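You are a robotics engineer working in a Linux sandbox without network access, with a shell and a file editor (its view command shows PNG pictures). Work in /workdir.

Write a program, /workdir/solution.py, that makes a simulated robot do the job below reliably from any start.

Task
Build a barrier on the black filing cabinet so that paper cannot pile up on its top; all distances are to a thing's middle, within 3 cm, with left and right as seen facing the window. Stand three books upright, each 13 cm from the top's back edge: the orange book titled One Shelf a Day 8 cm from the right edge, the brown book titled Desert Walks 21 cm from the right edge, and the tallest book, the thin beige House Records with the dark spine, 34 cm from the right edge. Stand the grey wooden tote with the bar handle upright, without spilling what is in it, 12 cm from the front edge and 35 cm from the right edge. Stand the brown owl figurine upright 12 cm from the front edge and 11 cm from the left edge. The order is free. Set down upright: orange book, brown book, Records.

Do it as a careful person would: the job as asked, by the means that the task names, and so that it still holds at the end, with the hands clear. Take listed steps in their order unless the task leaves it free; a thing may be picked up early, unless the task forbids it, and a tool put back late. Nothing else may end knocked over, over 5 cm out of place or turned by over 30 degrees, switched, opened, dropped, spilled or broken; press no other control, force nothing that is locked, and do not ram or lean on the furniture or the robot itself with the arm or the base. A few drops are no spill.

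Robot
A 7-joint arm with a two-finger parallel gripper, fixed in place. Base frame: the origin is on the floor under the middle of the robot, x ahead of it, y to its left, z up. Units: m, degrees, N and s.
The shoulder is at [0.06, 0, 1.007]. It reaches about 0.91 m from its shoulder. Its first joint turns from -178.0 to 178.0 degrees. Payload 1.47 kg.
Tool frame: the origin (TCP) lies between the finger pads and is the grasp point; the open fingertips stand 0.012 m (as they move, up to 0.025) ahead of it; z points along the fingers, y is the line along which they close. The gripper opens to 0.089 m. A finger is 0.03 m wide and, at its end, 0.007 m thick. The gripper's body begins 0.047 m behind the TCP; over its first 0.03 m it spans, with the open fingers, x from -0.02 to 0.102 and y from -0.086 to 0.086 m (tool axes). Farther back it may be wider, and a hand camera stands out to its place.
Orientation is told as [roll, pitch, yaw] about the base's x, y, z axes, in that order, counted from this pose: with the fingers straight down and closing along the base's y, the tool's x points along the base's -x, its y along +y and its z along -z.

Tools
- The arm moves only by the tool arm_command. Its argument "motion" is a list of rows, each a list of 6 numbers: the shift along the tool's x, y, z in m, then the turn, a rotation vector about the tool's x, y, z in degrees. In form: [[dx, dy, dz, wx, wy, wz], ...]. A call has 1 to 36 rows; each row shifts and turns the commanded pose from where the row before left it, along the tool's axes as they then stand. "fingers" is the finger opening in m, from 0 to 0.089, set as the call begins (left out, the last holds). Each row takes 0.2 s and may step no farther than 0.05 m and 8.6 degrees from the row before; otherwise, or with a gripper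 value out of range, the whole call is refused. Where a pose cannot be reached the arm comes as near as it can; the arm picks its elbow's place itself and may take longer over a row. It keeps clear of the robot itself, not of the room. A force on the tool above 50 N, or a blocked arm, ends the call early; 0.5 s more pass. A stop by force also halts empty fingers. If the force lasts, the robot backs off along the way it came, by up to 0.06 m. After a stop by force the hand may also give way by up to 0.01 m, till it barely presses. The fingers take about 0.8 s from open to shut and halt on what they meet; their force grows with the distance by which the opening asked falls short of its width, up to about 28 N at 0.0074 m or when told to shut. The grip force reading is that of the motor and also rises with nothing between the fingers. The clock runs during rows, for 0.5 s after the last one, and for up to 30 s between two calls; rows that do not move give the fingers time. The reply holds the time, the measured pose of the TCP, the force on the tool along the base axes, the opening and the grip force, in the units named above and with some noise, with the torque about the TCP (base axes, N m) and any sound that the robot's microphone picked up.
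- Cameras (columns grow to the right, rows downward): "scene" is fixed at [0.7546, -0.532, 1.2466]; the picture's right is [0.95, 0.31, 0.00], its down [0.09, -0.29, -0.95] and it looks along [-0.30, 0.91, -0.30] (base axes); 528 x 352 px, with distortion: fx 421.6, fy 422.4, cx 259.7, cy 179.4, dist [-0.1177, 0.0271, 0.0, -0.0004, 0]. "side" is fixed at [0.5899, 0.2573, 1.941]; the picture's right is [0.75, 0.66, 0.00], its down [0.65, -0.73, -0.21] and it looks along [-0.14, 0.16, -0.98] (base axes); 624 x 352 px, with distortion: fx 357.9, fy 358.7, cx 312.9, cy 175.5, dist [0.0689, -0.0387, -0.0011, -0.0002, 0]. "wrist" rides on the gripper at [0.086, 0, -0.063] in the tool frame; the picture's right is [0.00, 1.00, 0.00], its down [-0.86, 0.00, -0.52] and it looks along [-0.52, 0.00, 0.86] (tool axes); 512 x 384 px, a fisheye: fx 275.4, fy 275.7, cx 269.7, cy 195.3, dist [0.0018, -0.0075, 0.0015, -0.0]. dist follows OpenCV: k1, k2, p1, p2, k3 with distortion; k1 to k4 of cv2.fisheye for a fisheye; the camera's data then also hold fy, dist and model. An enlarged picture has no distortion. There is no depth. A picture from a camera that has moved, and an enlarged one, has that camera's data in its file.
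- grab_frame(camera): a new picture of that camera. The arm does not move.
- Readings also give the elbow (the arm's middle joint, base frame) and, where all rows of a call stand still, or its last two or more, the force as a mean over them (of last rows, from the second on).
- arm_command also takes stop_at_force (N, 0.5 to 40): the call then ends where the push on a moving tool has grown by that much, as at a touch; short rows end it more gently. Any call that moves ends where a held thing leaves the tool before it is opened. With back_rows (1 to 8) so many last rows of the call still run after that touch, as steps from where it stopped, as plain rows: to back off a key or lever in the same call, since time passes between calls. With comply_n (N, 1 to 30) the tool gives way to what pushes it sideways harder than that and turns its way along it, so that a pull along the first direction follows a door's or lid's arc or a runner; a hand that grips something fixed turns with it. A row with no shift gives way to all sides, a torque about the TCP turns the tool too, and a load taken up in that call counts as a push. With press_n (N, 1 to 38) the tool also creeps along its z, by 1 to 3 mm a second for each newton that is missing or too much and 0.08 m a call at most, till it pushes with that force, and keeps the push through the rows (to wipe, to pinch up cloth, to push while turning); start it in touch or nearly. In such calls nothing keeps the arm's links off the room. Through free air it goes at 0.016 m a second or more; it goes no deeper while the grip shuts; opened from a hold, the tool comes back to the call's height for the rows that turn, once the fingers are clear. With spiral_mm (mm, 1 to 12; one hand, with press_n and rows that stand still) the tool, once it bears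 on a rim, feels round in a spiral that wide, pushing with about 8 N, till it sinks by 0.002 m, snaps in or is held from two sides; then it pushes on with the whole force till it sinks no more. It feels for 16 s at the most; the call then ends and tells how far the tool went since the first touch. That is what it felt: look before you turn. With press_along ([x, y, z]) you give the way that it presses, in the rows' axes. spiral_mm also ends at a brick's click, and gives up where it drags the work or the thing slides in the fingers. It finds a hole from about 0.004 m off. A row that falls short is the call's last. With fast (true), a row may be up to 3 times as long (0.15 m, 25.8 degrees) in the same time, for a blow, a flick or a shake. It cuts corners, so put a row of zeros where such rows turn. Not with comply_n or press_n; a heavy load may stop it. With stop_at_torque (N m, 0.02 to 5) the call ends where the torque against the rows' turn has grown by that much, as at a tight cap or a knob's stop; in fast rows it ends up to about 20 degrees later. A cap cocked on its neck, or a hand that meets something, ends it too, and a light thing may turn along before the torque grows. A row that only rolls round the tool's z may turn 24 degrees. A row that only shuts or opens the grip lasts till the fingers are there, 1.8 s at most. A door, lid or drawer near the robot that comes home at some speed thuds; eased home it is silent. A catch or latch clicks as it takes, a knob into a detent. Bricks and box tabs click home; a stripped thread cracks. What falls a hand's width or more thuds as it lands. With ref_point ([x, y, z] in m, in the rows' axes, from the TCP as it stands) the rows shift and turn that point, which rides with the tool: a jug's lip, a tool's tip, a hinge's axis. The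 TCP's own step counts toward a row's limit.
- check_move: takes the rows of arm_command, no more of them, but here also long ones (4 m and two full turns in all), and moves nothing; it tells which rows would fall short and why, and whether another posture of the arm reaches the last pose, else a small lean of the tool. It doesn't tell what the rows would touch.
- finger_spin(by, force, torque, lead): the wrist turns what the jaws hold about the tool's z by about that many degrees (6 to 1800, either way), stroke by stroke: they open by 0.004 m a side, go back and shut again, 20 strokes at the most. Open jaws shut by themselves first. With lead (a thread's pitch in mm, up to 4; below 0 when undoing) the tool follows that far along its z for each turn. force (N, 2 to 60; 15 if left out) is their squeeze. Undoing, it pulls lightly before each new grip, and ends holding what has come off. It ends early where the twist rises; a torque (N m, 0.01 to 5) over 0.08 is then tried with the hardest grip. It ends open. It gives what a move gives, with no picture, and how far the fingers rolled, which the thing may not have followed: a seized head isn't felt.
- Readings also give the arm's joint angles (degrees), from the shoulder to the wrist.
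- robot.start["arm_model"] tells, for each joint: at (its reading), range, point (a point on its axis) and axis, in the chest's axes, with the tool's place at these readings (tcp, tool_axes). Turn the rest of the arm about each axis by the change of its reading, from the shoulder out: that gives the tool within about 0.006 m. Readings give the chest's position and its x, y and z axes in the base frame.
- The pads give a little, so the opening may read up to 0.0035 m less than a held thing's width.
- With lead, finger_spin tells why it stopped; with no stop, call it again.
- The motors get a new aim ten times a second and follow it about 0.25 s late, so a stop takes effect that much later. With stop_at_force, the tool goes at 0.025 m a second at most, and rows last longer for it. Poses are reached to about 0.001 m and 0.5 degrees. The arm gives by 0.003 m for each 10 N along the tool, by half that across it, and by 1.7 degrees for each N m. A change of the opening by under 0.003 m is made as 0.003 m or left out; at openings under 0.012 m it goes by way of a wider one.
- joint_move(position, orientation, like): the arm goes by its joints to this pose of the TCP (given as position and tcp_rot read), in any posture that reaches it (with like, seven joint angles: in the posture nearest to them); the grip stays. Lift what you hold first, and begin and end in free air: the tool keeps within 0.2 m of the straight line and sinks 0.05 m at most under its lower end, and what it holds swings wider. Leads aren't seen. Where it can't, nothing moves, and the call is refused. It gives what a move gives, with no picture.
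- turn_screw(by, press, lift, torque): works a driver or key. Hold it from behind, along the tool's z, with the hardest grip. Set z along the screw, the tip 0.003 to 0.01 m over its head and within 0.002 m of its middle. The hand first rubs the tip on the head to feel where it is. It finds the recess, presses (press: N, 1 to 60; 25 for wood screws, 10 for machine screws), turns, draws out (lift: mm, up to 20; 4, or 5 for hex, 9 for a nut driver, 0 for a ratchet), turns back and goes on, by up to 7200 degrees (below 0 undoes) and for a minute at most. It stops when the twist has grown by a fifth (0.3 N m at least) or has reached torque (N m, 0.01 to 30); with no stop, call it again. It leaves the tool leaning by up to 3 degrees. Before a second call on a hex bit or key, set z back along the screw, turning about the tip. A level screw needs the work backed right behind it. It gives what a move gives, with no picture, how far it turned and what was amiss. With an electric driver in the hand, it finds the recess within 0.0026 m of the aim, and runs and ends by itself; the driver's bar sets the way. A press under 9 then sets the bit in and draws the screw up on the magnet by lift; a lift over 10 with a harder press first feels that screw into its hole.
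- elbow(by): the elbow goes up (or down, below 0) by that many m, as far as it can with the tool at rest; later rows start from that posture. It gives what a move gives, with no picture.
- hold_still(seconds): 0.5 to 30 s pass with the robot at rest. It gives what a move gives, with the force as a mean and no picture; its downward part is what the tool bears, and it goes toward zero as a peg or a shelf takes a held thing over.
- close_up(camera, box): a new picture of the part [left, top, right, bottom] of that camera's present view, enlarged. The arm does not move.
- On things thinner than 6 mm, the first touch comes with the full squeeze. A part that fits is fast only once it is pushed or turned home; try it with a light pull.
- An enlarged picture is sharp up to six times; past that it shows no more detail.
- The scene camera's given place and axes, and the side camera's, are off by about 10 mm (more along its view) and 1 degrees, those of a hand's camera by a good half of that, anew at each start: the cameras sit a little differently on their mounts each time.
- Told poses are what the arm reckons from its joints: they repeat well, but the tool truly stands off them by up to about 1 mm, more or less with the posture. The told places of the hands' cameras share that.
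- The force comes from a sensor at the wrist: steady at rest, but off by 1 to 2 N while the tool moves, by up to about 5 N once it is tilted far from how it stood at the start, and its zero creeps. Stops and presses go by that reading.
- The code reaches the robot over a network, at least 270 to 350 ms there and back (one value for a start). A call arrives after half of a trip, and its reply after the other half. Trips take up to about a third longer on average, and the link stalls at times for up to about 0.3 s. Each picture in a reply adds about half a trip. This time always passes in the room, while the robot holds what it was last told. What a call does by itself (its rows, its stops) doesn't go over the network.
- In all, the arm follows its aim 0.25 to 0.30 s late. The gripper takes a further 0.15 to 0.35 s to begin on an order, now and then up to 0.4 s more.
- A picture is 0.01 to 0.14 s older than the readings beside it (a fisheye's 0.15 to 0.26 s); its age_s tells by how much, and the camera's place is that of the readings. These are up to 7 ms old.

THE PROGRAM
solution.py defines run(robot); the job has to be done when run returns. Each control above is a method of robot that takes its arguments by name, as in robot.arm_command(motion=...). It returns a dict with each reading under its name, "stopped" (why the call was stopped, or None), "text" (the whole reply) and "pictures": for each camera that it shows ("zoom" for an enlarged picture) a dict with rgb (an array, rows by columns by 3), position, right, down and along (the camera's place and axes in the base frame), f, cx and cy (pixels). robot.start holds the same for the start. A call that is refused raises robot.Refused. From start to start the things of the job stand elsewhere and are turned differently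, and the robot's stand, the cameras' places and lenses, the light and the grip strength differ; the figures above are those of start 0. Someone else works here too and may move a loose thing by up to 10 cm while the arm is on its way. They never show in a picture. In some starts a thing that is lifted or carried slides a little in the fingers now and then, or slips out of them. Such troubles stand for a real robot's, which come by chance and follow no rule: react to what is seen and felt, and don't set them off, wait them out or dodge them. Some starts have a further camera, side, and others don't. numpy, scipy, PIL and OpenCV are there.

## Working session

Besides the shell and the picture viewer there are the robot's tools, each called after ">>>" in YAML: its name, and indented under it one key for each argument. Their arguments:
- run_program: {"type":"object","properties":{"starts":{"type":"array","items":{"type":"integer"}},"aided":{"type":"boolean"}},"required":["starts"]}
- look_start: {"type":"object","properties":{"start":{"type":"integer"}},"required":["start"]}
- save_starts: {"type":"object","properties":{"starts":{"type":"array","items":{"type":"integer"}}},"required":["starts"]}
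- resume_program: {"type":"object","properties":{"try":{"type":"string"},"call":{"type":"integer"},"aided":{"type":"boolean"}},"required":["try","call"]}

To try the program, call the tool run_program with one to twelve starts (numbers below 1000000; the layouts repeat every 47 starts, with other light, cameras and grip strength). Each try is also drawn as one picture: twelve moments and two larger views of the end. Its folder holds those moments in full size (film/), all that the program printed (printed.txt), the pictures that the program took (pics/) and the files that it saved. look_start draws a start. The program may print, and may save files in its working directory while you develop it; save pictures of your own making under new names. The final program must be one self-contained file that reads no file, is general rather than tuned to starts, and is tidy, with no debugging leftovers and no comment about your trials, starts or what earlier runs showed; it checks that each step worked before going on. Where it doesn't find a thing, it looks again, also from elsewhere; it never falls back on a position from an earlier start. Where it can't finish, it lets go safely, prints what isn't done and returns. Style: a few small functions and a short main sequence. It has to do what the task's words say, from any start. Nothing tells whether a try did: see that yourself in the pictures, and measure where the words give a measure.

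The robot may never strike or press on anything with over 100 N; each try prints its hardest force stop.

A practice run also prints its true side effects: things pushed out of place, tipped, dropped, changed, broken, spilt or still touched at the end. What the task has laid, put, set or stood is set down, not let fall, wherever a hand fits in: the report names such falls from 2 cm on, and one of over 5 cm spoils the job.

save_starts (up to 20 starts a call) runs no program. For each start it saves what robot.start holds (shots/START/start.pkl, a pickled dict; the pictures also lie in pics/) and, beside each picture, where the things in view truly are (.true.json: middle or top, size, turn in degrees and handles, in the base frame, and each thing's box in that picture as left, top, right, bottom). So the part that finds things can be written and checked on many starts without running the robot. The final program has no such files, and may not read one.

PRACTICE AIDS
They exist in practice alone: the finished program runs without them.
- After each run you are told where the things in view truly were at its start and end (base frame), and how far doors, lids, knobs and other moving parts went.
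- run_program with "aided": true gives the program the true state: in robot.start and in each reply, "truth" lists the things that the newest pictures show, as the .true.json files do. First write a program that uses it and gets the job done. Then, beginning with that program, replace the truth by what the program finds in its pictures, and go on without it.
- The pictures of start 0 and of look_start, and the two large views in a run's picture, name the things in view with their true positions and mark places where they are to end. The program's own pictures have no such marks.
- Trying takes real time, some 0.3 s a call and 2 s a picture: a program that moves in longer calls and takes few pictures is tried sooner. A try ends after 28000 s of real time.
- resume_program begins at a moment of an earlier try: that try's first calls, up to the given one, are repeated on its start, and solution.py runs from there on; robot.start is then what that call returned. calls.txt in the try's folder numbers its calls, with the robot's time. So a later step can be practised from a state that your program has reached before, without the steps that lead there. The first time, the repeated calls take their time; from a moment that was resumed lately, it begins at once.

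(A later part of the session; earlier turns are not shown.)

```bash
cd /workdir && cat build.sh && cat src/a_head.py src/b_see.py
```

```text
#!/bin/bash
cd /workdir; cat src/*.py > solution.py
for f in "$@"; do cat dev/$f.py >> solution.py; done
python3 -c "import ast;ast.parse(open('solution.py').read())"; wc -l solution.py
"""Build the barrier on the filing cabinet.

Places are (u, v, yaw) in the frame of the cabinet's top: u to the right, v toward the window,
z up from the top. Things are found with the hand's camera and carried just clear of the top,
round each other, so that whatever slips in the fingers lands upright.
"""
from collections import namedtuple
from itertools import combinations

import cv2
import numpy as np
from scipy import ndimage, optimize
from scipy.spatial.transform import Rotation

TOP_HEIGHT = 0.78
RIGHT, BACK = HALF_TOP = np.array([0.395, 0.255])

# A step brings a thing to within slack of a target; where the way is barred, another step clears it.
Step = namedtuple('Step', 'name target slack clearing')
OWL_ASIDE = Step('owl', (RIGHT - 0.06, 0.05 - BACK), 0.03, None)
TOTE_TO_BACK = Step('tote', (0.2, 0.02), 0.06, OWL_ASIDE)
TOTE_TO_FRONT = Step('tote', (0.21, 0.09 - BACK), 0.04, None)
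JOB = [
    Step('owl', (0.11 - RIGHT, 0.12 - BACK), 0.012, TOTE_TO_BACK),
    Step('orange book', (RIGHT - 0.08, BACK - 0.13), 0.012, TOTE_TO_FRONT),
    Step('brown book', (RIGHT - 0.21, BACK - 0.13), 0.012, TOTE_TO_FRONT),
    Step('record book', (RIGHT - 0.34, BACK - 0.13), 0.012, TOTE_TO_FRONT),
    Step('tote', (RIGHT - 0.35, 0.12 - BACK), 0.012, None),
]

# Colours as (log brightness, log red/green, log green/blue), each with its tolerance.
COLOURS = {
    'black': ((3.60, 0.00, -0.06), (0.45, 0.15, 0.13)),
    'pages': ((5.40, 0.03, 0.05), (0.30, 0.15, 0.15)),
    'orange': ((4.30, 1.15, 0.60), (0.70, 0.35, 0.45)),
    'brown': ((4.35, 0.50, 0.55), (0.70, 0.17, 0.28)),
    'spine': ((4.47, -0.01, -0.10), (0.28, 0.10, 0.09)),
    'beige': ((4.60, 0.16, 0.25), (0.45, 0.10, 0.12)),
    'wood': ((5.00, 0.05, 0.09), (0.27, 0.10, 0.10)),
    'owl': ((4.20, 0.32, 0.50), (0.65, 0.13, 0.22)),
}
# What shows of a thing from above: patches (offset, length, width) at a height, their colour, the
# colour and breadth of the rim round them, and the contrast between the two that is sure.
Look = namedtuple('Look', 'patches height colour beside rim sure')
LOOKS = {
    'top': Look([(0, *2 * HALF_TOP)], 0, 'black', None, 0.008, 0.1),
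    'tote': Look([(0, 0.35, 0.02), (-0.168, 0.014, 0.055), (0.168, 0.014, 0.055)], 0.343, 'wood', None, 0.008, 0.4),
    'record book': Look([(0, 0.255, 0.021)], 0.305, 'spine', 'beige', 0.008, 0.45),
    'brown book': Look([(0, 0.16, 0.022)], 0.241, 'pages', 'brown', 0.006, 0.68),
    'orange book': Look([(0, 0.16, 0.028)], 0.245, 'pages', 'orange', 0.006, 0.62),
    'other books': Look([(0, 0.16, 0.05)], 0.243, 'pages', None, 0.008, 0.45),
    'owl': Look([(0, 0.052, 0.052)], 0.08, 'owl', None, 0.012, 0.3),
}
# The room that a thing takes, as boxes (length, width, height).
BOXES = {
    'tote': [(0.35, 0.155, 0.18), (0.35, 0.115, 0.27), (0.35, 0.07, 0.35)],
    'record book': [(0.255, 0.021, 0.305)],
    'brown book': [(0.165, 0.028, 0.244)],
    'orange book': [(0.165, 0.034, 0.248)],
    'other books': [(0.165, 0.054, 0.246)],
    'owl': [(0.06, 0.06, 0.102)],
}
# How a thing is held: the height of the grasp, the fingers' opening round it, the width that they
# then read, its weight, and the ways (yaw, tilt) that the hand may stand to it.
WIDE = 0.089
Grip = namedtuple('Grip', 'height opening width weight ways')
ON_BOOK = [(0, tilt) for tilt in (10, 20, 28, 36)]
GRIPS = {
    'tote': Grip(0.335, WIDE, 0.022, 13.3, [(yaw, tilt) for yaw in (0, 180) for tilt in (0, 15, 28)]),
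    'record book': Grip(0.286, 0.06, 0.021, 8.3, ON_BOOK),
    'brown book': Grip(0.226, 0.06, 0.028, 6.2, ON_BOOK),
    'orange book': Grip(0.230, 0.06, 0.034, 7.5, ON_BOOK),
    'owl': Grip(0.058, WIDE, 0.060, 3.0, [(yaw, tilt) for yaw in range(0, 181, 45) for tilt in (-20, 0, 20)]),
}
# The hand as balls (x, y, z, radius) in the tool's frame.
HAND = [(0, y, -0.062, 0.015) for y in (-0.07, -0.035, 0, 0.035, 0.07)] + [
    (0.045, 0, -0.065, 0.018), (0.085, 0, -0.068, 0.02), (-0.03, 0, -0.11, 0.035),
    (0, 0, -0.1, 0.045), (0, 0, -0.15, 0.045), (0, 0, -0.2, 0.045), (0, 0, -0.247, 0.05)]
LIFT, FREE_HEIGHT = 0.014, 0.47
# Where the hand stands to look at the top: (u, v, z, yaw, tilt).
STATIONS = [(-0.26, -0.12, 0.52, 130, 31), (-0.09, -0.12, 0.55, 60, 31),
            (0.06, -0.12, 0.55, 120, 31), (0.22, -0.13, 0.52, 50, 31)]
MORE_STATIONS = [(0.2, -0.06, 0.49, 90, 40), (0.05, -0.08, 0.5, 90, 5), (-0.05, -0.2, 0.5, 90, 55)]


class Unfinished(Exception):
    """The job can't go on."""


def turn(axis, degrees):
    return Rotation.from_euler(axis, degrees, degrees=True).as_matrix()


def unit(vectors):
    return vectors / np.linalg.norm(vectors, axis=-1, keepdims=True)


def heading(vector):
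    return np.degrees(np.arctan2(vector[1], vector[0]))


def tool_axes(yaw, tilt=0):
    """Fingers down, with the camera's side toward yaw, and leaning that way by tilt."""
    return turn('z', yaw) @ np.diag([1.0, -1, -1]) @ turn('y', tilt)


def grid(centre, half, cell):
    u, v = (c + cell * np.arange(-round(h / cell), round(h / cell) + 1) for c, h in zip(centre, half))
    return np.dstack(np.meshgrid(u, v))


def outside(name, size, place, points, offset=0):
    """How far points lie outside a thing's outline; below 0 inside."""
    local = (points - place[:2]) @ turn('z', place[2])[:2, :2]
    if name == 'owl':
        return np.linalg.norm(local, axis=-1) - size[0] / 2
    return np.maximum(abs(local[..., 0] - offset) - size[0] / 2, abs(local[..., 1]) - size[1] / 2)


FLOOR_PLAN = grid((0, 0), HALF_TOP + 0.1, 0.005)


# ---------------------------------------------------------------- seeing

class View:
    """A picture of the hand's camera, taken with the fingers wide open."""

    def __init__(self, rig, picture):
        self.rig, self.picture = rig, picture
        r, g, b = np.log(picture['rgb'].astype(np.float32) + 8).transpose(2, 0, 1)
        row, column = np.indices(r.shape)
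        down, aside = row - picture['cy'], abs(column - picture['cx'])
        hand = (down > 33) & (aside > 85) & (aside < 135 + 0.75 * down) | (down > 165)
        clear = ~hand & (np.hypot(down, aside) < 280)
        self.tone = np.dstack([(r + g + b) / 3, r - g, g - b, clear]).astype(np.float32)

    def camera(self, mount):
        """Place and axes of the camera in the top's frame, corrected for how it sits on its mount."""
        axes = self.rig.axes.T @ np.array([self.picture[k] for k in ('right', 'down', 'along')]).T
        position = (self.picture['position'] - self.rig.origin) @ self.rig.axes
        return position + axes @ mount[:3], axes @ Rotation.from_rotvec(mount[3:]).as_matrix()

    def stretch(self, angle):
        return np.polyval([*self.picture['dist'][::-1], 1], angle ** 2)

    def pixels(self, points):
        position, axes = self.camera(self.rig.mount)
        ray, lens = (points - position) @ axes, self.picture
        across = np.hypot(ray[..., :1], ray[..., 1:2]) + 1e-9
        angle = np.arctan2(across, ray[..., 2:])
        bent = ray[..., :2] / across * angle * self.stretch(angle)
        return bent * [lens['f'], lens['fy']] + [lens['cx'], lens['cy']]

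    def features(self):
        """The rays to the picture's marked spots, in the camera's axes, and their descriptors."""
        grey, lens = np.uint8(np.clip(82 * (self.tone[..., 0] - 2.5), 0, 255)), self.picture
        mask = cv2.erode(np.uint8(self.tone[..., 3]), np.ones((9, 9)))
        spots, descriptors = cv2.SIFT_create(contrastThreshold=0.02).detectAndCompute(grey, mask)
        bent = (cv2.KeyPoint_convert(spots) - [lens['cx'], lens['cy']]) / [lens['f'], lens['fy']]
        angle = np.linalg.norm(bent, axis=1, keepdims=True)
        angle = angle / self.stretch(angle)
        return np.c_[unit(bent) * np.sin(angle), np.cos(angle)], descriptors

    def on_plane(self, points, height, things):
        """The colours at a grid of points at a height, and where neither hand nor things hide them."""
        pixels = self.pixels(np.dstack([points, np.full(points.shape[:2], height)])).astype(np.float32)
        tone = cv2.remap(self.tone, pixels, None, cv2.INTER_LINEAR)
        clear, eye = np.uint8(tone[..., 3] > 0.99), self.camera(self.rig.mount)[0]
        for name, place in things.items():
            for length, width, top in BOXES[name]:
                if top > height + 0.02:
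                    foot = cv2.boxPoints((tuple(place[:2]), (length, width), place[2]))
                    shadow = eye[:2] + (foot - eye[:2]) * (eye[2] - height) / max(eye[2] - top, 0.01)
                    corners = (np.r_[foot, shadow] - points[0, 0]) / (points[1, 1] - points[0, 0])
                    cv2.fillConvexPoly(clear, cv2.convexHull(corners.round().astype(np.int32)), 0)
        return tone[..., :3], clear


def find_mount(views):
    """The camera's shift and turn on its mount with which rays to the same spot meet best."""
    pairs, usual = [], np.array([0.008, 0.008, 0.015, 0.015, 0.015, 0.015])
    for (one, rays, marks), (two, rays2, marks2) in combinations([(v, *v.features()) for v in views], 2):
        same = [a for a, b in cv2.BFMatcher().knnMatch(marks, marks2, k=2) if a.distance < 0.7 * b.distance]
        pairs.append((one, two, rays[[m.queryIdx for m in same]], rays2[[m.trainIdx for m in same]]))

    def misfit(guess, tolerance):
        gaps = []
        for one, two, rays, rays2 in pairs:
            (place, axes), (place2, axes2) = one.camera(guess * usual), two.camera(guess * usual)
            normal, normal2 = (np.cross(place2 - place, r) for r in (rays @ axes.T, rays2 @ axes2.T))
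            gaps.extend((normal * (rays2 @ axes2.T)).sum(1) / np.sqrt((normal ** 2 + normal2 ** 2).sum(1)))
        return np.r_[np.divide(gaps, np.hypot(gaps, tolerance)), guess]

    guess = np.zeros(6)
    for tolerance in (0.015, 0.006, 0.003):
        guess = optimize.least_squares(misfit, guess, args=[tolerance]).x
    return guess * usual


def likeness(tone, colour):
    if colour is None:
        return 0
    mean, tolerance = np.float32(COLOURS[colour])
    return np.exp(-0.5 * (((tone - mean) / tolerance) ** 2).sum(-1))


def match(name, views, others, about, reach, swing, cell):
    """The place within reach and swing of another where a thing shows best, and its contrast there."""
    look = LOOKS[name]
    patch = grid((0, 0), [np.hypot(*look.patches[0][1:]) / 2 + look.rim] * 2, cell)
    points = grid(about[:2], reach + patch[-1, -1], cell)
    votes, count = 0, 0.2
    for view in views:
        tone, clear = view.on_plane(points, look.height, others)
        votes = votes + clear * (likeness(tone, look.colour) - likeness(tone, look.beside) - 0.4)
        count = count + clear
    votes, border = np.float32(votes / count), len(patch) // 2
    middles = points[border:-border, border:-border]
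    taken = sum(outside(n, BOXES[n][0], p, middles) < 0.005 for n, p in others.items())
    steps = int(np.radians(swing) * patch.max() / cell / 1.5) if name != 'owl' else 0
    best, edges = (None, -np.inf), (-2.5 * look.rim, 0, look.rim)
    for yaw in about[2] + swing * np.arange(-steps, steps + 1) / max(steps, 1):
        distance = np.min([outside(name, size, (0, 0, yaw), patch, offset) for offset, *size in look.patches], axis=0)
        inner, outer = np.diff([np.clip((edge - distance) / cell + 0.5, 0, 1) for edge in edges], axis=0)
        score = cv2.matchTemplate(votes, np.float32(inner / inner.sum() - outer / outer.sum()), cv2.TM_CCORR) - taken
        at = np.unravel_index(score.argmax(), score.shape)
        if score[at] > best[1]:
            best = (np.array([*middles[at], yaw]), score[at])
    return best


def find_things(rig, views, share):
    """Note the places of the things that show with a share of their sure contrast; name the rest."""
    things = {n: p for n, p in rig.things.items() if n not in GRIPS}
    for name in [n for n in BOXES if n not in things]:
        place, _ = match(name, views, things, (0, 0, 45), HALF_TOP, 90, 0.003)
        place, contrast = match(name, views, things, place, 0.008, 3, 0.001)
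        if contrast > share * LOOKS[name].sure:
            things[name] = place
    seen = [view.on_plane(FLOOR_PLAN, 0, things) for view in views]
    darkest = np.min([np.where(clear, tone[..., 0], np.inf) for tone, clear in seen], axis=0)
    pale = np.isfinite(darkest) & (darkest > 4.7) & (abs(FLOOR_PLAN) < HALF_TOP - 0.01).all(-1)
    rig.things, rig.clutter = things, ndimage.binary_opening(pale, np.ones((4, 4)))
    return [name for name in BOXES if name not in things]


def survey(rig):
    """Find the things anew; look from more places where one doesn't show well."""
    views = rig.look_from(STATIONS)
    if find_things(rig, views, 1):
        missing = find_things(rig, views + rig.look_from(MORE_STATIONS), 0.7)
        if missing:
            raise Unfinished('not seen standing on the cabinet: ' + ', '.join(missing))


def find_top(rig):
    """Look round from where the scene camera points till the top shows; the views taken."""
    scene, foot = rig.robot.start['pictures']['scene'], rig.shoulder() * [1, 1, 0]
    eye, along = scene['position'] - rig.origin, np.array(scene['along'])
    ahead, views = heading(eye + along * (0.1 - eye[2]) / along[2] - foot), []
    about = foot + turn('z', ahead) @ [0.55, 0, ahead - 90]
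    for aside in (12, 35):
        yaws = (ahead - aside, ahead + aside)
        views += rig.look_from([(*foot + turn('z', yaw) @ [0.38, 0, 0.58], yaw, 36) for yaw in yaws])
        place, contrast = match('top', views, {}, about, aside / 50, 20 + aside, 0.008)
        if contrast > LOOKS['top'].sure:
            rig.take_frame(place)
            return views
    raise Unfinished('the cabinet was not found')


def get_bearings(rig):
    """Find the top, how the camera sits on the hand, and the things."""
    rig.rise(FREE_HEIGHT - rig.pose()[0][2], 0.03, fingers=WIDE)
    views = find_top(rig) + rig.look_from(STATIONS + MORE_STATIONS)
    rig.mount = find_mount(views)
    for reach, swing, cell in ((0.3, 12, 0.008), (0.016, 2, 0.002)):
        rig.take_frame(match('top', views, {}, (0, 0, 0), reach, swing, cell)[0])
    if find_things(rig, views, 1):
        survey(rig)


def still_there(rig, name):
    """Whether a close look shows the thing where it was found, and nowhere near that much better."""
    views, place = [rig.look()], rig.things[name]
    here = match(name, views, rig.others(name), place, 0.01, 2, 0.002)[1]
    near = match(name, views, rig.others(name), place, 0.06, 16, 0.002)[1]
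    return here > max(0.8 * near, 0.4 * LOOKS[name].sure)
```

```bash
cd /workdir && cat src/c_plan.py src/d_act.py src/e_main.py hook.py
```

```text
# ---------------------------------------------------------------- planning

def room_map(things, clutter):
    """A function that tells how far points are from the things, the clutter and the wall."""
    cell, corner = 0.005, np.array([*FLOOR_PLAN[0, 0], 0])
    height = np.where(FLOOR_PLAN[..., 1] > BACK + 0.03, 1, 0.04 * clutter)
    for name, place in things.items():
        for box in BOXES[name]:
            height = np.maximum(height, box[2] * (outside(name, box, place, FLOOR_PLAN) < 0))
    free = height.T[..., None] <= np.arange(0, 0.45, cell)
    distance = (ndimage.distance_transform_edt(free) - 0.5) * cell
    return lambda points: ndimage.map_coordinates(
        distance, np.moveaxis((points - corner) / cell, -1, 0), order=1, mode='nearest')


def arm_room(room, shoulder, tcp, axes):
    """The least margin that hand, wrist and forearm keep to the things and to the limits of reach."""
    finger = axes[:, 2]
    side = unit(np.cross(finger, (tcp - 0.247 * finger - shoulder) * [1, 1, 0]))
    wrist = tcp - 0.247 * finger + 0.076 * np.cross(finger, side)
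    reach = np.linalg.norm(wrist - shoulder, axis=-1)
    back = unit(shoulder + [0, 0, 0.2] - wrist)
    balls = [(tcp + axes @ centre, radius) for *centre, radius in HAND]
    balls += [(wrist + a * back + b * side, 0.05) for a in (0, 0.07, 0.14) for b in (0, 0.06)]
    return np.min([0.642 - reach, reach - 0.2] + [room(centre) - radius for centre, radius in balls], axis=0)


def body_room(room, name, spots, yaws):
    """The margin that a carried thing keeps to the others and to the top's edge, by spot and yaw."""
    size = np.array(BOXES[name][0][:2])
    outline = grid((0, 0), size / 2 + 0.005, 0.002).reshape(-1, 2)
    outline = outline[abs(outside(name, size, np.zeros(3), outline)) <= 0.001]
    outline = outline[np.unique((outline / 0.015).round(), axis=0, return_index=True)[1]]
    feet = np.dstack([spots, np.full(spots.shape[:2], LIFT)])[:, :, None]
    margin = np.dstack([room(feet + outline @ turn('z', yaw).T[:2]).min(-1) for yaw in yaws])
    return np.minimum(margin, (HALF_TOP - abs(spots)).min(-1, keepdims=True) - 0.015)


def approach(shoulder, grasp, axes):
    """The poses from which the hand comes down to a grasp: high above it, and just short of it."""
    near = grasp - 0.09 * axes[:, 2]
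    out = (near - shoulder) * [1, 1, 0]
    leaning = Rotation.from_rotvec(np.radians(15) * np.cross(unit(out), [0, 0, 1])).as_matrix() @ axes
    high = shoulder + out * min(1, 0.42 / np.linalg.norm(out))
    return (np.r_[high[:2], FREE_HEIGHT], leaning), (near, leaning)


def can_reach(room, shoulder, grasp, axes):
    (high, leaning), (near, _) = approach(shoulder, grasp, axes)
    return min(arm_room(room, shoulder, np.linspace(high, near, 12), leaning).min(),
               arm_room(room, shoulder, grasp[None], axes).min()) > 0.003


def cheapest_way(cost, start, end_cost):
    """The cells from start to the best end on a lattice, and what that way costs."""
    steps = np.linalg.norm(np.indices((3, 3, 3)) - 1, axis=0)
    total, before = np.full(cost.shape, np.inf), None
    total[start] = 0
    while not np.array_equal(total, before):
        before = total
        total = np.minimum(total, cost + ndimage.grey_erosion(total, structure=-steps, mode='nearest'))
    way = [np.unravel_index((total + end_cost).argmin(), cost.shape)]
    price, total = (total + end_cost).min(), np.pad(total, 1, constant_values=np.inf)
    while price < np.inf and way[-1] != start:
        around = total[tuple(slice(i, i + 3) for i in way[-1])] + np.where(steps > 0, steps, np.inf)
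        way.append(tuple(np.add(way[-1], np.unravel_index(around.argmin(), (3, 3, 3))) - 1))
    return way[::-1], price


def plan(rig, step):
    """The hand's poses that carry a thing round the others to its target, or None."""
    place, grip, shoulder = rig.things[step.name], GRIPS[step.name], rig.shoulder()
    room = room_map(rig.others(step.name), rig.clutter)
    low = np.minimum(np.round((0.03 - HALF_TOP - place[:2]) / 0.01), 0).astype(int)
    high = np.maximum(np.round((HALF_TOP - 0.03 - place[:2]) / 0.01), 0).astype(int)
    spots = place[:2] + 0.01 * np.moveaxis(np.mgrid[low[0]:high[0] + 1, low[1]:high[1] + 1], 0, -1)
    yaws = place[2] + np.arange(-30, 31, 5) if step.name != 'owl' else np.zeros(1)
    tcps, start = np.dstack([spots, np.full(spots.shape[:2], grip.height)]), (*-low, len(yaws) // 2)
    body = body_room(room, step.name, spots, yaws)
    needed = np.clip(0.25 * np.linalg.norm(spots - place[:2], axis=-1), 0.002, 0.009)[..., None]
    miss = np.linalg.norm(spots - step.target, axis=-1)[..., None] / step.slack
    askew = abs((yaws + 45) % 90 - 45)
    best, best_price = None, np.inf
    for yaw, tilt in grip.ways:
        axes = [tool_axes(y + yaw, tilt) for y in yaws]
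        if can_reach(room, shoulder, tcps[start[:2]], axes[start[2]]):
            margin = np.minimum(body, np.dstack([arm_room(room, shoulder, tcps, a) for a in axes]))
            cost = np.where(margin > needed, (0.03 / np.maximum(margin, needed)) ** 2, np.inf)
            way, price = cheapest_way(cost, start, np.where(miss < 1, 50 * miss + askew + 3 * cost, np.inf))
            poses = [(tcps[i, j], axes[k]) for i, j, k in way]
            if price < best_price and can_reach(room, shoulder, *poses[-1]):
                best, best_price = poses, price
    return best


# ---------------------------------------------------------------- moving

class Rig:
    """The robot, read and moved in the top's frame, and what it last saw on the top."""

    def __init__(self, robot):
        self.robot, self.reading = robot, robot.start
        self.origin, self.axes, self.mount = np.array([0, 0, TOP_HEIGHT]), np.eye(3), np.zeros(6)
        self.things, self.clutter = {}, None

    def take_frame(self, place):
        self.origin, self.axes = self.origin + self.axes @ [*place[:2], 0], self.axes @ turn('z', place[2])

    def others(self, name):
        return {n: place for n, place in self.things.items() if n != name}

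    def shoulder(self):
        start = self.robot.start
        return (np.add(start['chest position'], start['arm_model']['point'][1]) - self.origin) @ self.axes

    def pose(self):
        axes = turn('xyz', self.reading['tcp_rot']) @ tool_axes(180)
        return (self.reading['position'] - self.origin) @ self.axes, self.axes.T @ axes

    def load(self):
        return -self.reading['force'][2]

    def fingers(self, opening):
        self.reading = self.robot.arm_command(motion=[[0] * 6], fingers=opening)

    def move(self, poses, step=0.03, **options):
        """Go straight from pose to pose; False if something stopped the hand."""
        (position, axes), rows = self.pose(), []
        for goal, goal_axes in poses:
            swing = Rotation.from_matrix(axes.T @ goal_axes).as_rotvec()
            n = int(max(np.linalg.norm(goal - position) / step, np.degrees(np.linalg.norm(swing)) / 6)) + 1
            for i in range(n):
                shift = (goal - position) @ axes @ Rotation.from_rotvec(swing * i / n).as_matrix()
                rows.append((np.r_[shift, np.degrees(swing)] / n).tolist())
            position, axes = goal, goal_axes
        for first in range(0, len(rows), 36):
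            self.reading = self.robot.arm_command(motion=rows[first:first + 36], **options)
            if self.reading['stopped']:
                return False
        return True

    def rise(self, by, step=0.004, **options):
        position, axes = self.pose()
        return self.move([(position + [0, 0, by], axes)], step, **options)

    def fly(self, position, axes):
        """Go through the free air above the things, ending with the elbow up."""
        target, turned = self.origin + self.axes @ position, self.axes @ axes
        out = heading(self.axes @ (position - self.shoulder()))
        twist = (out - heading(turned[:, 1]) - 270) % 360 - 180
        orientation = Rotation.from_matrix(turned @ tool_axes(180).T).as_euler('xyz', degrees=True)
        try:
            self.reading = self.robot.joint_move(
                position=target.tolist(), orientation=orientation.tolist(), like=[out, -20, 0, 90, 0, 90, twist])
        except self.robot.Refused:
            self.move([(position, axes)])

    def look(self):
        return View(self, self.robot.grab_frame(camera='wrist')['pictures']['wrist'])

    def look_from(self, stations):
        views = []
        for *position, yaw, tilt in stations:
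            self.fly(np.array(position), tool_axes(yaw, tilt))
            views.append(self.look())
        return views


def reach_round(rig, name, grasp, axes):
    """Bring the open fingers round a thing; a book too near its neighbour is first tipped aside."""
    grip, (_, thickness, height) = GRIPS[name], BOXES[name][-1]
    aside = np.zeros(3)
    if grip.ways is ON_BOOK:
        for sign in (-1, 1):
            face = (grasp + sign * thickness / 2 * axes[:, 1])[:2]
            gap = min(outside(n, box, place, face) for n, place in rig.others(name).items()
                      for box in BOXES[n] if box[2] > grip.height - 0.035)
            aside -= sign * max(0, (grip.opening - thickness) / 2 + 0.015 - gap) * axes[:, 1]
        rig.fingers(grip.opening)
    if aside.any():
        rig.move([(np.r_[grasp[:2], height + 0.032], axes)], 0.01)
        rig.move([(np.r_[grasp[:2], height + 0.008], axes)], 0.002, stop_at_force=2)
        rig.rise(0.0015)
        rig.move([(np.r_[(grasp + aside)[:2], rig.pose()[0][2]], axes)], 0.003)
    return rig.move([(grasp + aside, axes)], 0.005, stop_at_force=8)


def carry(rig, name, poses):
    """Grip, carry along the poses for as long as the thing hangs free, and set it down."""
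    grip, tare = GRIPS[name], rig.load()

    def borne():
        return (rig.load() - tare) / grip.weight

    rig.fingers(0)
    if abs(rig.reading['opening'] - grip.width) > 0.006:
        return
    try:
        rig.rise(LIFT)
        ahead = [(tcp + [0, 0, LIFT], axes) for tcp, axes in poses]
        ahead = ahead[np.argmin([np.linalg.norm(tcp - rig.pose()[0]) for tcp, _ in ahead[:-1]]) + 1:]
        while ahead and borne() > 0.7 and rig.move(ahead[:12], stop_at_force=min(4, 0.75 * grip.weight)):
            ahead = ahead[12:]
        if borne() <= 0.7:
            rig.rise(LIFT)  # a thing that has slid down onto the top hangs straight again
    finally:
        if borne() > 0.3:
            rig.rise(grip.height - rig.pose()[0][2], 0.002, stop_at_force=0.5 * grip.weight)
        for _ in range(10):
            if borne() > 0.3 and rig.pose()[0][2] > grip.height - 0.005:
                rig.rise(-0.002)


def withdraw(rig, opening):
    rig.fingers(opening)
    high, near = approach(rig.shoulder(), *rig.pose())
    rig.move([near], 0.015)
    rig.move([high], fingers=WIDE)


# ---------------------------------------------------------------- the job

def is_done(rig, step):
    return step.name in rig.things and np.linalg.norm(rig.things[step.name][:2] - step.target) < step.slack + 0.005


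def shift(rig, name, poses):
    """Go down to a thing and, if it still stands there, carry it along the poses."""
    high, near = approach(rig.shoulder(), *poses[0])
    rig.fly(*high)
    if not (rig.move([near]) and still_there(rig, name)):
        rig.move([high])
        return
    try:
        if reach_round(rig, name, *poses[0]):
            carry(rig, name, poses)
    finally:
        withdraw(rig, GRIPS[name].opening)


def do(rig, step):
    """Work at a step till the thing is seen at its target; whether it is."""
    for _ in range(12):
        if is_done(rig, step):
            return True
        poses = plan(rig, step)
        if poses:
            shift(rig, step.name, poses)
            survey(rig)
        elif not step.clearing or is_done(rig, step.clearing) or not do(rig, step.clearing):
            break
    return is_done(rig, step)


def run(robot):
    rig = Rig(robot)
    try:
        get_bearings(rig)
        for step in JOB + JOB:
            do(rig, step)
    except (Unfinished, robot.Refused) as trouble:
        print('Stopped:', trouble)
    left = [step.name for step in JOB if not is_done(rig, step)]
    print('Not in place: ' + ', '.join(left) if left else 'The barrier stands.')cat: hook.py: No such file or directory
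```

```bash
cd /workdir && ls . dev runs runs/011_start7 runs/011_start7/* | head -150; cat dev/hook.py
```

```text
runs/011_start7/calls.txt
runs/011_start7/film.png
runs/011_start7/log.pkl
runs/011_start7/out.txt
runs/011_start7/printed.txt
runs/011_start7/solution.py

.:
build.sh
dev
lg.sh
mont.py
pics
runs
shots
solution.py
src
start0
summ.py
v

dev:
aid.py
base.py
c1.py
c10.py
c11.py
c12.py
c2.py
c3.py
c4.py
c5.py
c6.py
c7.py
c8.py
c9.py
col.py
col2.py
data.py
e1.py
e2.py
e3.py
e4.py
gather.py
hint.py
hook.py
kin.py
m13.pkl
mounts.pkl
off.py
off2.py
orth.py
ov1.py
sv.py
t1.py
t2.py
t3.py
tp.py

runs:
004_start2
005_start2
006_start0
006_start11
006_start12
006_start4
007_start1
007_start13
007_start19
007_start23
007_start25
007_start28
007_start3
007_start7
008_start13
009_start13
010_start1
010_start11
010_start19
010_start23
010_start25
010_start28
010_start3
010_start33
010_start36
010_start7
011_start11
011_start7

runs/011_start7:
calls.txt
film
film.png
log.pkl
out.txt
pics
printed.txt
solution.py

runs/011_start7/film:
00_0s.png
01_61s.png
02_102s.png
03_168s.png
04_280s.png
05_448s.png
06_618s.png
07_844s.png
08_1044s.png
09_1294s.png
10_1525s.png
11_1844s.png

runs/011_start7/pics:
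000_scene.json
000_scene.png
000_side.json
000_side.png
000_wrist.json
000_wrist.png
004_wrist.json
004_wrist.png
006_wrist.json
006_wrist.png
009_wrist.json
009_wrist.png
011_wrist.json
011_wrist.png
014_wrist.json
014_wrist.png
016_wrist.json
016_wrist.png
019_wrist.json
019_wrist.png
021_wrist.json
021_wrist.png
024_wrist.json
024_wrist.png
028_wrist.json
028_wrist.png
052_wrist.json
052_wrist.png
054_wrist.json
054_wrist.png
057_wrist.json
057_wrist.png
059_wrist.json
059_wrist.png
063_wrist.json
063_wrist.png


# ---- development harness
import pickle as _pickle, time as _time
_out = open('out.txt', 'w'); _log = []; _truth = {}; _t0 = _time.time()
np.set_printoptions(precision=3, suppress=True, linewidth=200)
def say(*x): _out.write(' '.join(map(str, x)) + '\n'); _out.flush()
_NAMES={('hardback book',.034):'orange book',('hardback book',.028):'brown book',('hardback book',.03):'grey1',('hardback book',.022):'grey2',('record book',.021):'record book',('wooden tote',.35):'tote',('owl figurine',.06):'owl',('granite wedge',.144):'wedge'}
_frame = []
def _note(r):
    for t in r.get('truth') or []:
        if t['name'] == 'filing cabinet top' and not _frame: _frame.extend([np.array(t['top']), turn('z', t['yaw'])])
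    for t in r.get('truth') or []:
        n = _NAMES.get((t['name'], t.get('size', [0])[0]))
        if n and _frame:
            p = (np.array(t['centre']) - _frame[0]) @ _frame[1]
            new = np.array([p[0], p[1], t['yaw'] + 45, p[2], t['tilt']])
            if n not in _truth or abs(new - _truth[n])[[0, 1, 3]].max() > .0025 or new[4] != _truth[n][4]: say('    *', n, new)
            _truth[n] = new
class _Spy:
    def __init__(s, robot): s._r = robot; s.start = robot.start; s.Refused = robot.Refused; s.rig = None; _note(robot.start); _log.append(robot.start)
    def __getattr__(s, name):
        def call(**kw):
            try: r = getattr(s._r, name)(**kw)
            except s.Refused as e:
                say('REFUSED', name, e); raise
            r['call'] = (name, kw); r['rig'] = (s.rig.origin, s.rig.axes, s.rig.mount, dict(s.rig.things)); _log.append(r); _note(r)
            if 'position' in r:
                o, c = (s.rig.origin, s.rig.axes)
                extra = [l for l in r['text'].split('\n') if l.split(':')[0] not in r]
                say(len(_log) - 1, name[:3], len(kw.get('motion', [])), {k[:4]: round(v, 3) for k, v in kw.items() if k in ('fingers', 'stop_at_force')} or '', ((r['position'] - o) @ c * 1000).round().astype(int), 'F', (np.array(r['force']) @ c).round(1), 'T', (np.array(r['ft_torque']) @ c).round(2), r['opening'], r['grasp_force'], np.round(r['joint angles']).astype(int) if name == 'joint_move' else '', r['clock'], 'w%.0f' % (_time.time() - _t0), (r['stopped'] or '')[:60], extra or '')
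            return r
        return call
_Rig = Rig
class Rig(_Rig):
    def __init__(s, robot): robot.rig = s; super().__init__(robot)
    def take_frame(s, place):
        super().take_frame(place); say('FRAME', s.origin, round(heading(s.axes[:, 0]), 1), 'mount', s.mount * 1000, 'true', _frame[:1])
_match = match; _S = []
def match(*a):
    r = _match(*a); _S.append((a[0], *r))
    if a[0] == 'top': say('TOP', r)
    return r
_find_things = find_things
def find_things(rig, views, share):
    _S.clear(); r = _find_things(rig, views, share)
    say('SEEN', *[f'{n[:3]} {sc:.2f} {(p * [1000, 1000, 1]).round().astype(int)}' + (f' e{np.linalg.norm(((rig.origin + rig.axes @ [*p[:2], 0] - _frame[0]) @ _frame[1])[:2] - _truth[n][:2]) * 1000:.0f}' if n in _truth else '') for n, p, sc in _S[1::2]], r or '', rig.clutter.sum())
    return r
_still_there = still_there
def still_there(rig, name):
    _S.clear(); r = _still_there(rig, name); say('LASTLOOK', name, r, '%.2f %.2f' % (_S[0][2], _S[1][2]), ((_S[1][1] - rig.things[name]) * [1000, 1000, 1]).round()); return r
_plan = plan
def plan(rig, step):
    t = _time.time(); r = _plan(rig, step)
    say('PLAN', step.name, np.round(step.target, 3), r and (len(r), r[-1][0], 'yaw', round(heading(r[0][1][:, 1]) + 90), round(heading(r[-1][1][:, 1]) + 90), 'tilt', round(np.degrees(np.arccos(-r[0][1][2, 2])))), '%.1fs' % (_time.time() - t)); return r
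_run = run
def run(robot):
    try: _run(_Spy(robot))
    finally: _pickle.dump(_log, open('log.pkl', 'wb'))
```

```bash
cd /workdir && grep -n "PLAN orange" runs/011_start7/out.txt | head -3; awk 'NR>=1' runs/011_start7/out.txt | grep -n -A22 -m2 "PLAN orange book.*yaw" | cut -c1-190; echo ------; grep -n -A40 -m1 "PLAN orange book.*yaw" runs/011_start11/out.txt | cut -c1-190
```

```text
126:PLAN orange book [0.315 0.125] None 1.2s
198:PLAN orange book [0.315 0.125] (36, array([0.311, 0.118, 0.23 ]), 'yaw', 90, 90, 'tilt', 20) 3.0s
222:PLAN orange book [0.315 0.125] (36, array([0.311, 0.119, 0.23 ]), 'yaw', 90, 90, 'tilt', 20) 1.3s
198:PLAN orange book [0.315 0.125] (36, array([0.311, 0.118, 0.23 ]), 'yaw', 90, 90, 'tilt', 20) 3.0s
199-176 joi 0  [ -27 -130  470] F [-0.4 -0.1 -0.1] T [ 0.02 -0.05 -0.03] 0.0888 0.0 [ 33 -33  10 114   8  64  -3] 409.4 w766  
200-177 arm 9  [-39  58 316] F [-0.3  0.1  0.4] T [ 0.01 -0.01 -0.01] 0.0888 0.0  412.2 w770  
201-LASTLOOK orange book True 0.75 0.75 [0. 0. 0.]
202-179 arm 1 {'fing': 0.06} [-39  58 314] F [-0.4 -0.1 -0.3] T [ 0.03 -0.06 -0.04] 0.0601 0.0  414.5 w775  
203-180 arm 5  [-39  88 281] F [-0.1  0.3 -0.5] T [-0.01 -0.02  0.01] 0.0601 0.0  416.4 w778  
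204-181 arm 13 {'stop': 2} [-39  88 269] F [-0.1 -0.2  0.3] T [-0.01 -0.03  0.  ] 0.0601 0.1  418.9 w781 stopped in row 8: the force on the tool changed by as much a 
205-182 arm 1  [-39  88 270] F [-0.2 -0.1 -0.2] T [ 0.02 -0.04  0.  ] 0.0601 0.1  420.0 w783  
206-    * orange book [-0.035  0.089  0.     0.125  3.   ]
207-183 arm 9  [-14  88 271] F [-0.6  0.1 -0.2] T [ 0.02 -0.04 -0.02] 0.0601 0.2  422.7 w788  
208-184 arm 9 {'stop': 8} [-13  88 256] F [-0.4 -0.4 -0.3] T [ 0.02 -0.05  0.  ] 0.0601 0.5  424.8 w794 stopped in row 6: the force on the tool changed by as much a 
209-185 arm 1 {'fing': 0.06} [-12  88 257] F [-0.5 -0.4 -0.2] T [ 0.01 -0.01  0.01] 0.0601 0.0  425.9 w798  
210-    * orange book [-0.042  0.088  0.     0.124  0.   ]
211-186 arm 7  [-12  57 341] F [-0.1 -0.3 -0.2] T [ 0.06 -0.01  0.  ] 0.0601 0.0  428.3 w804  
212-187 arm 8 {'fing': 0.089} [  -9 -129  469] F [-0.4 -0.4 -0.5] T [ 0.07 -0.03 -0.02] 0.0888 0.1  430.9 w809  
213-188 joi 0  [-259 -120  520] F [ 0.1 -0.1 -0.4] T [0.04 0.04 0.01] 0.0888 0.1 [ 74 -10   0  84   6  76 -11] 433.6 w814  
214-190 joi 0  [ -90 -120  550] F [-0.4 -0.2  0.1] T [ 0.01 -0.04  0.  ] 0.0888 0.0 [ 47 -11  19  76 -20  94  46] 437.2 w821  
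215-192 joi 0  [  60 -120  550] F [-0.2 -0.2 -0.4] T [ 0.06 -0.01 -0.02] 0.0888 0.0 [ 43 -13 -15  78  19  92 -43] 440.6 w828  
216-194 joi 0  [ 220 -130  520] F [-0.6 -0.3 -0.1] T [ 0.04 -0.07  0.  ] 0.0888 0.1 [ 28 -15  -5  89 -10  76  17] 443.5 w835  
217-SEEN tot 0.37 [ 220 -164    1] e2 rec 0.66 [-230  103   90] e1 bro 0.78 [-72  91  90] e1 ora 0.86 [-39  89  90] e1 owl 0.51 [-286 -139   45] e1 ['tote'] 965
218-196 joi 0  [200 -59 489] F [-0.2 -0.1 -0.4] T [ 0.04 -0.02 -0.01] 0.0888 0.0 [  0 -12  13  96  25  63 -36] 448.3 w844  
219-198 joi 0  [ 50 -80 500] F [-0.1 -0.6 -0.6] T [ 0.08 -0.01  0.02] 0.0888 0.1 [ 37  12   2  48   0 114  -6] 451.1 w850  
220-200 joi 0  [ -51 -200  500] F [-0.6  0.1  0. ] T [ 0.02 -0.05 -0.06] 0.0888 0.0 [  82  -29   -5  100  148  -62 -146] 456.8 w859  
--
222:PLAN orange book [0.315 0.125] (36, array([0.311, 0.119, 0.23 ]), 'yaw', 90, 90, 'tilt', 20) 1.3s
223-202 joi 0  [ -27 -129  470] F [-0.4  0.  -0.4] T [ 0.03 -0.06 -0.03] 0.0888 0.0 [ 33 -33  10 114   8  64  -2] 465.1 w874  
224-203 arm 9  [-39  58 314] F [-0.4  0.1 -0.1] T [ 0.01 -0.04 -0.01] 0.0888 0.1  468.1 w878  
225-LASTLOOK orange book True 0.73 0.73 [ 0. -2.  0.]
226-205 arm 1 {'fing': 0.06} [-39  58 315] F [-0.5  0.1 -0.1] T [ 0.01 -0.05 -0.03] 0.0601 0.0  470.4 w883  
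227-206 arm 5  [-39  89 280] F [-0.7 -0.3 -0.2] T [ 0.05 -0.11 -0.03] 0.0601 0.1  472.3 w886  
228-207 arm 13 {'stop': 2} [-39  88 269] F [-0.1 -0.3  0.2] T [-0.   -0.03  0.01] 0.0601 0.2  474.7 w890 stopped in row 8: the force on the tool changed by as much a 
229-208 arm 1  [-39  88 270] F [-0.3  0.  -0.2] T [ 0.01 -0.06 -0.01] 0.0601 0.0  475.9 w892  
230-    * orange book [-0.035  0.089  0.     0.125  3.   ]
231-209 arm 9  [-13  89 270] F [-0.8  0.  -0.1] T [ 0.03 -0.06 -0.03] 0.0601 0.1  478.6 w895  
232-210 arm 9 {'stop': 8} [-12  89 257] F [-0.1 -0.8  1.1] T [0.01 0.01 0.02] 0.0601 0.1  480.8 w901 stopped in row 6: the force on the tool changed by as much a 
233-211 arm 1 {'fing': 0.06} [-13  89 257] F [-0.3 -0.7  0.8] T [ 0.03 -0.01  0.01] 0.0601 0.2  481.9 w904  
234-    * orange book [-0.042  0.089  0.     0.124  0.   ]
235-212 arm 6  [-12  59 341] F [-0.4  0.  -0.3] T [ 0.04 -0.05 -0.03] 0.0601 0.1  484.1 w908  
236-213 arm 8 {'fing': 0.089} [  -9 -128  470] F [-0.5 -0.4  0. ] T [ 0.04 -0.06 -0.04] 0.0888 0.1  486.8 w912  
237-214 joi 0  [-260 -120  520] F [ 0.3 -0.1 -0.5] T [0.04 0.07 0.02] 0.0888 0.2 [ 74 -10   0  84   6  76 -11] 489.0 w916  
238-216 joi 0  [ -90 -120  550] F [-0.7  0.   0.2] T [-0.01 -0.09 -0.04] 0.0888 0.1 [ 46 -11  20  76 -20  93  46] 491.7 w921  
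239-218 joi 0  [  59 -120  550] F [-0.1 -0.1 -0.6] T [ 0.04  0.01 -0.01] 0.0888 0.0 [ 42 -12 -14  78  19  92 -43] 495.3 w928  
240-220 joi 0  [ 220 -130  520] F [-0.6 -0.1 -0.1] T [ 0.01 -0.08 -0.03] 0.0888 0.0 [ 27 -15  -4  89 -10  76  17] 498.2 w933  
241-SEEN tot 0.38 [ 221 -164    2] e2 rec 0.67 [-230  103   90] e1 bro 0.78 [-72  91  90] e1 ora 0.86 [-39  88  90] e1 owl 0.52 [-287 -139   45] e2 ['tote'] 967
242-222 joi 0  [200 -60 490] F [-0.4 -0.1 -0.1] T [ 0.01 -0.04 -0.02] 0.0888 0.0 [  0 -12  13  95  25  63 -36] 502.8 w944  
243-224 joi 0  [ 50 -80 499] F [-0.  -0.4 -0.3] T [ 0.06 -0.    0.01] 0.0888 0.0 [ 39  12   0  48   1 114  -6] 505.5 w951  
244-226 joi 0  [ -50 -200  500] F [-0.6  0.  -0.3] T [ 0.05 -0.04 -0.05] 0.0888 0.0 [  83  -29   -5  100  147  -62 -145] 511.1 w961  
------
170:PLAN orange book [0.315 0.125] (36, array([0.311, 0.121, 0.23 ]), 'yaw', 90, 80, 'tilt', 20) 1.7s
171-144 joi 0  [  13 -187  471] F [ 0.2  0.4 -0.1] T [-0.03  0.03  0.06] 0.0884 0.0 [ 38 -33  14 113   7  64   6] 344.0 w588  
172-145 arm 10  [-40  59 314] F [-0.1  0.2 -0.2] T [-0.01  0.01  0.05] 0.0884 0.1  347.0 w593  
173-LASTLOOK orange book True 0.81 0.81 [ 0. -2.  0.]
174-147 arm 1 {'fing': 0.06} [-40  59 314] F [-0.1  0.3  0.2] T [-0.04 -0.01  0.04] 0.0596 0.0  349.3 w597  
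175-148 arm 5  [-39  91 281] F [-0.1  0.1  0.5] T [-0.06 -0.01  0.03] 0.0596 0.0  351.3 w600  
176-149 arm 13 {'stop': 2} [-39  91 268] F [-0.4  0.2  0.6] T [-0.02 -0.01  0.02] 0.0596 0.2  353.9 w604 stopped in row 9: the force on the tool changed by as much a 
177-150 arm 1  [-39  91 269] F [-0.2  0.2  0.2] T [-0.03 -0.03  0.01] 0.0596 0.0  354.9 w606  
178-    * orange book [-0.033  0.09   0.     0.125  3.   ]
179-151 arm 9  [-13  91 270] F [-0.3  0.4  0.4] T [-0.09  0.04  0.01] 0.0596 0.7  357.6 w610  
180-    * orange book [-0.032  0.09   0.     0.125  4.   ]
181-152 arm 8 {'stop': 8} [-13  91 229] F [-0.6  0.2  0.3] T [-0.07 -0.01  0.02] 0.0596 0.4  360.1 w615  
182-    * orange book [-0.021  0.091  1.     0.125  4.   ]
183-153 arm 1 {'fing': 0} [-14  91 230] F [-2.1  0.2  0.3] T [-0.09  0.3   0.  ] 0.036 27.2  361.8 w619  
184-    * orange book [-0.016  0.091  1.     0.137  1.   ]
185-154 arm 4  [-14  91 243] F [ 0.   0.4 -7.7] T [-0.06  0.01  0.02] 0.034 28.2  363.6 w623  
186-    * orange book [  0.109   0.091 -10.      0.138   1.   ]
187-155 arm 12 {'stop': 4} [111  91 244] F [ 0.   0.3 -7.6] T [-0.04 -0.01  0.03] 0.034 27.8  369.4 w637  
188-    * orange book [  0.229   0.091 -10.      0.138   1.   ]
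189-156 arm 12 {'stop': 4} [231  91 244] F [ 0.   0.4 -7.7] T [-0.04  0.    0.01] 0.034 27.9  375.1 w649  
190-    * orange book [  0.308   0.123 -10.      0.135   1.   ]
191-157 arm 8 {'stop': 4} [310 122 244] F [-0.1  0.2 -7.6] T [-0.05  0.02  0.02] 0.034 27.6  379.7 w660  
192-    * orange book [  0.309   0.122 -10.      0.125   1.   ]
193-158 arm 8 {'stop': 3.75} [310 122 234] F [ 0.6  0.8 -5.2] T [-0.01  0.04  0.05] 0.034 28.2  382.4 w666 stopped in row 8: the force on the tool changed by as much a 
194-159 arm 1  [310 122 234] F [ 0.2  1.1 -3.7] T [-0.16  0.04  0.03] 0.034 27.5  383.4 w668  
195-160 arm 1  [310 122 234] F [0.1 2.5 0.3] T [-0.26  0.01  0.03] 0.034 27.8  384.5 w671  
196-    * orange book [  0.308   0.123 -10.      0.124   0.   ]
197-161 arm 1 {'fing': 0.06} [310 122 234] F [-0.1  0.4  0.2] T [-0.06  0.01  0.02] 0.0596 0.0  386.8 w676  
198-162 arm 6  [305  91 315] F [-0.1  0.5  0.2] T [-0.07  0.01  0.04] 0.0596 0.0  388.9 w679  
199-163 arm 12 {'fing': 0.089} [ 219 -197  469] F [ 0.4 -0.   0.4] T [-0.03  0.06  0.07] 0.0887 0.0  392.3 w684  
200-164 joi 0  [-260 -120  520] F [-0.1  0.4  0.2] T [-0.06 -0.01  0.05] 0.0887 0.0 [81 12  1 58  2 79 -4] 394.9 w689  
201-166 joi 0  [ -89 -120  550] F [0.1 0.3 0.1] T [-0.06  0.01  0.03] 0.0887 0.1 [ 86  13  -8  48 -26 103  54] 397.6 w697  
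202-168 joi 0  [  60 -120  550] F [-0.2  0.2  0.5] T [-0.04 -0.05  0.03] 0.0887 0.1 [ 55  -8 -12  75  14  86 -30] 400.8 w706  
203-170 joi 0  [ 221 -130  520] F [ 0.1 -0.1  0.3] T [-0.03  0.01  0.02] 0.0887 0.1 [ 25 -10  11  83 -14  80  30] 403.6 w712  
204-SEEN tot 0.45 [ 231 -159    3] e4 rec 0.76 [-231  105   90] e3 bro 1.01 [-71  93  90] e1 ora 0.78 [310 123  80] e1 owl 0.53 [-286 -134   45] e4  964
205-PLAN brown book [0.185 0.125] (27, array([0.189, 0.123, 0.226]), 'yaw', 90, 90, 'tilt', 20) 1.5s
206-172 joi 0  [  -6 -192  470] F [-0.2  0.5  0.7] T [-0.11 -0.04  0.02] 0.0887 0.1 [ 56 -32   4 113  -4  64  17] 409.6 w729  
207-173 arm 11  [-72  63 311] F [-0.2  0.2 -0.1] T [-0.01 -0.05  0.02] 0.0887 0.1  412.8 w736  
208-LASTLOOK brown book True 0.86 0.86 [0. 0. 0.]
209-175 arm 1 {'fing': 0.06} [-71  63 311] F [0.1 0.4 0.1] T [-0.05 -0.01  0.04] 0.0596 0.1  415.0 w741  
210-176 arm 19 {'stop': 8} [-72  94 227] F [0.1 0.4 0.7] T [-0.07  0.01  0.02] 0.0596 0.0  419.6 w747  
```

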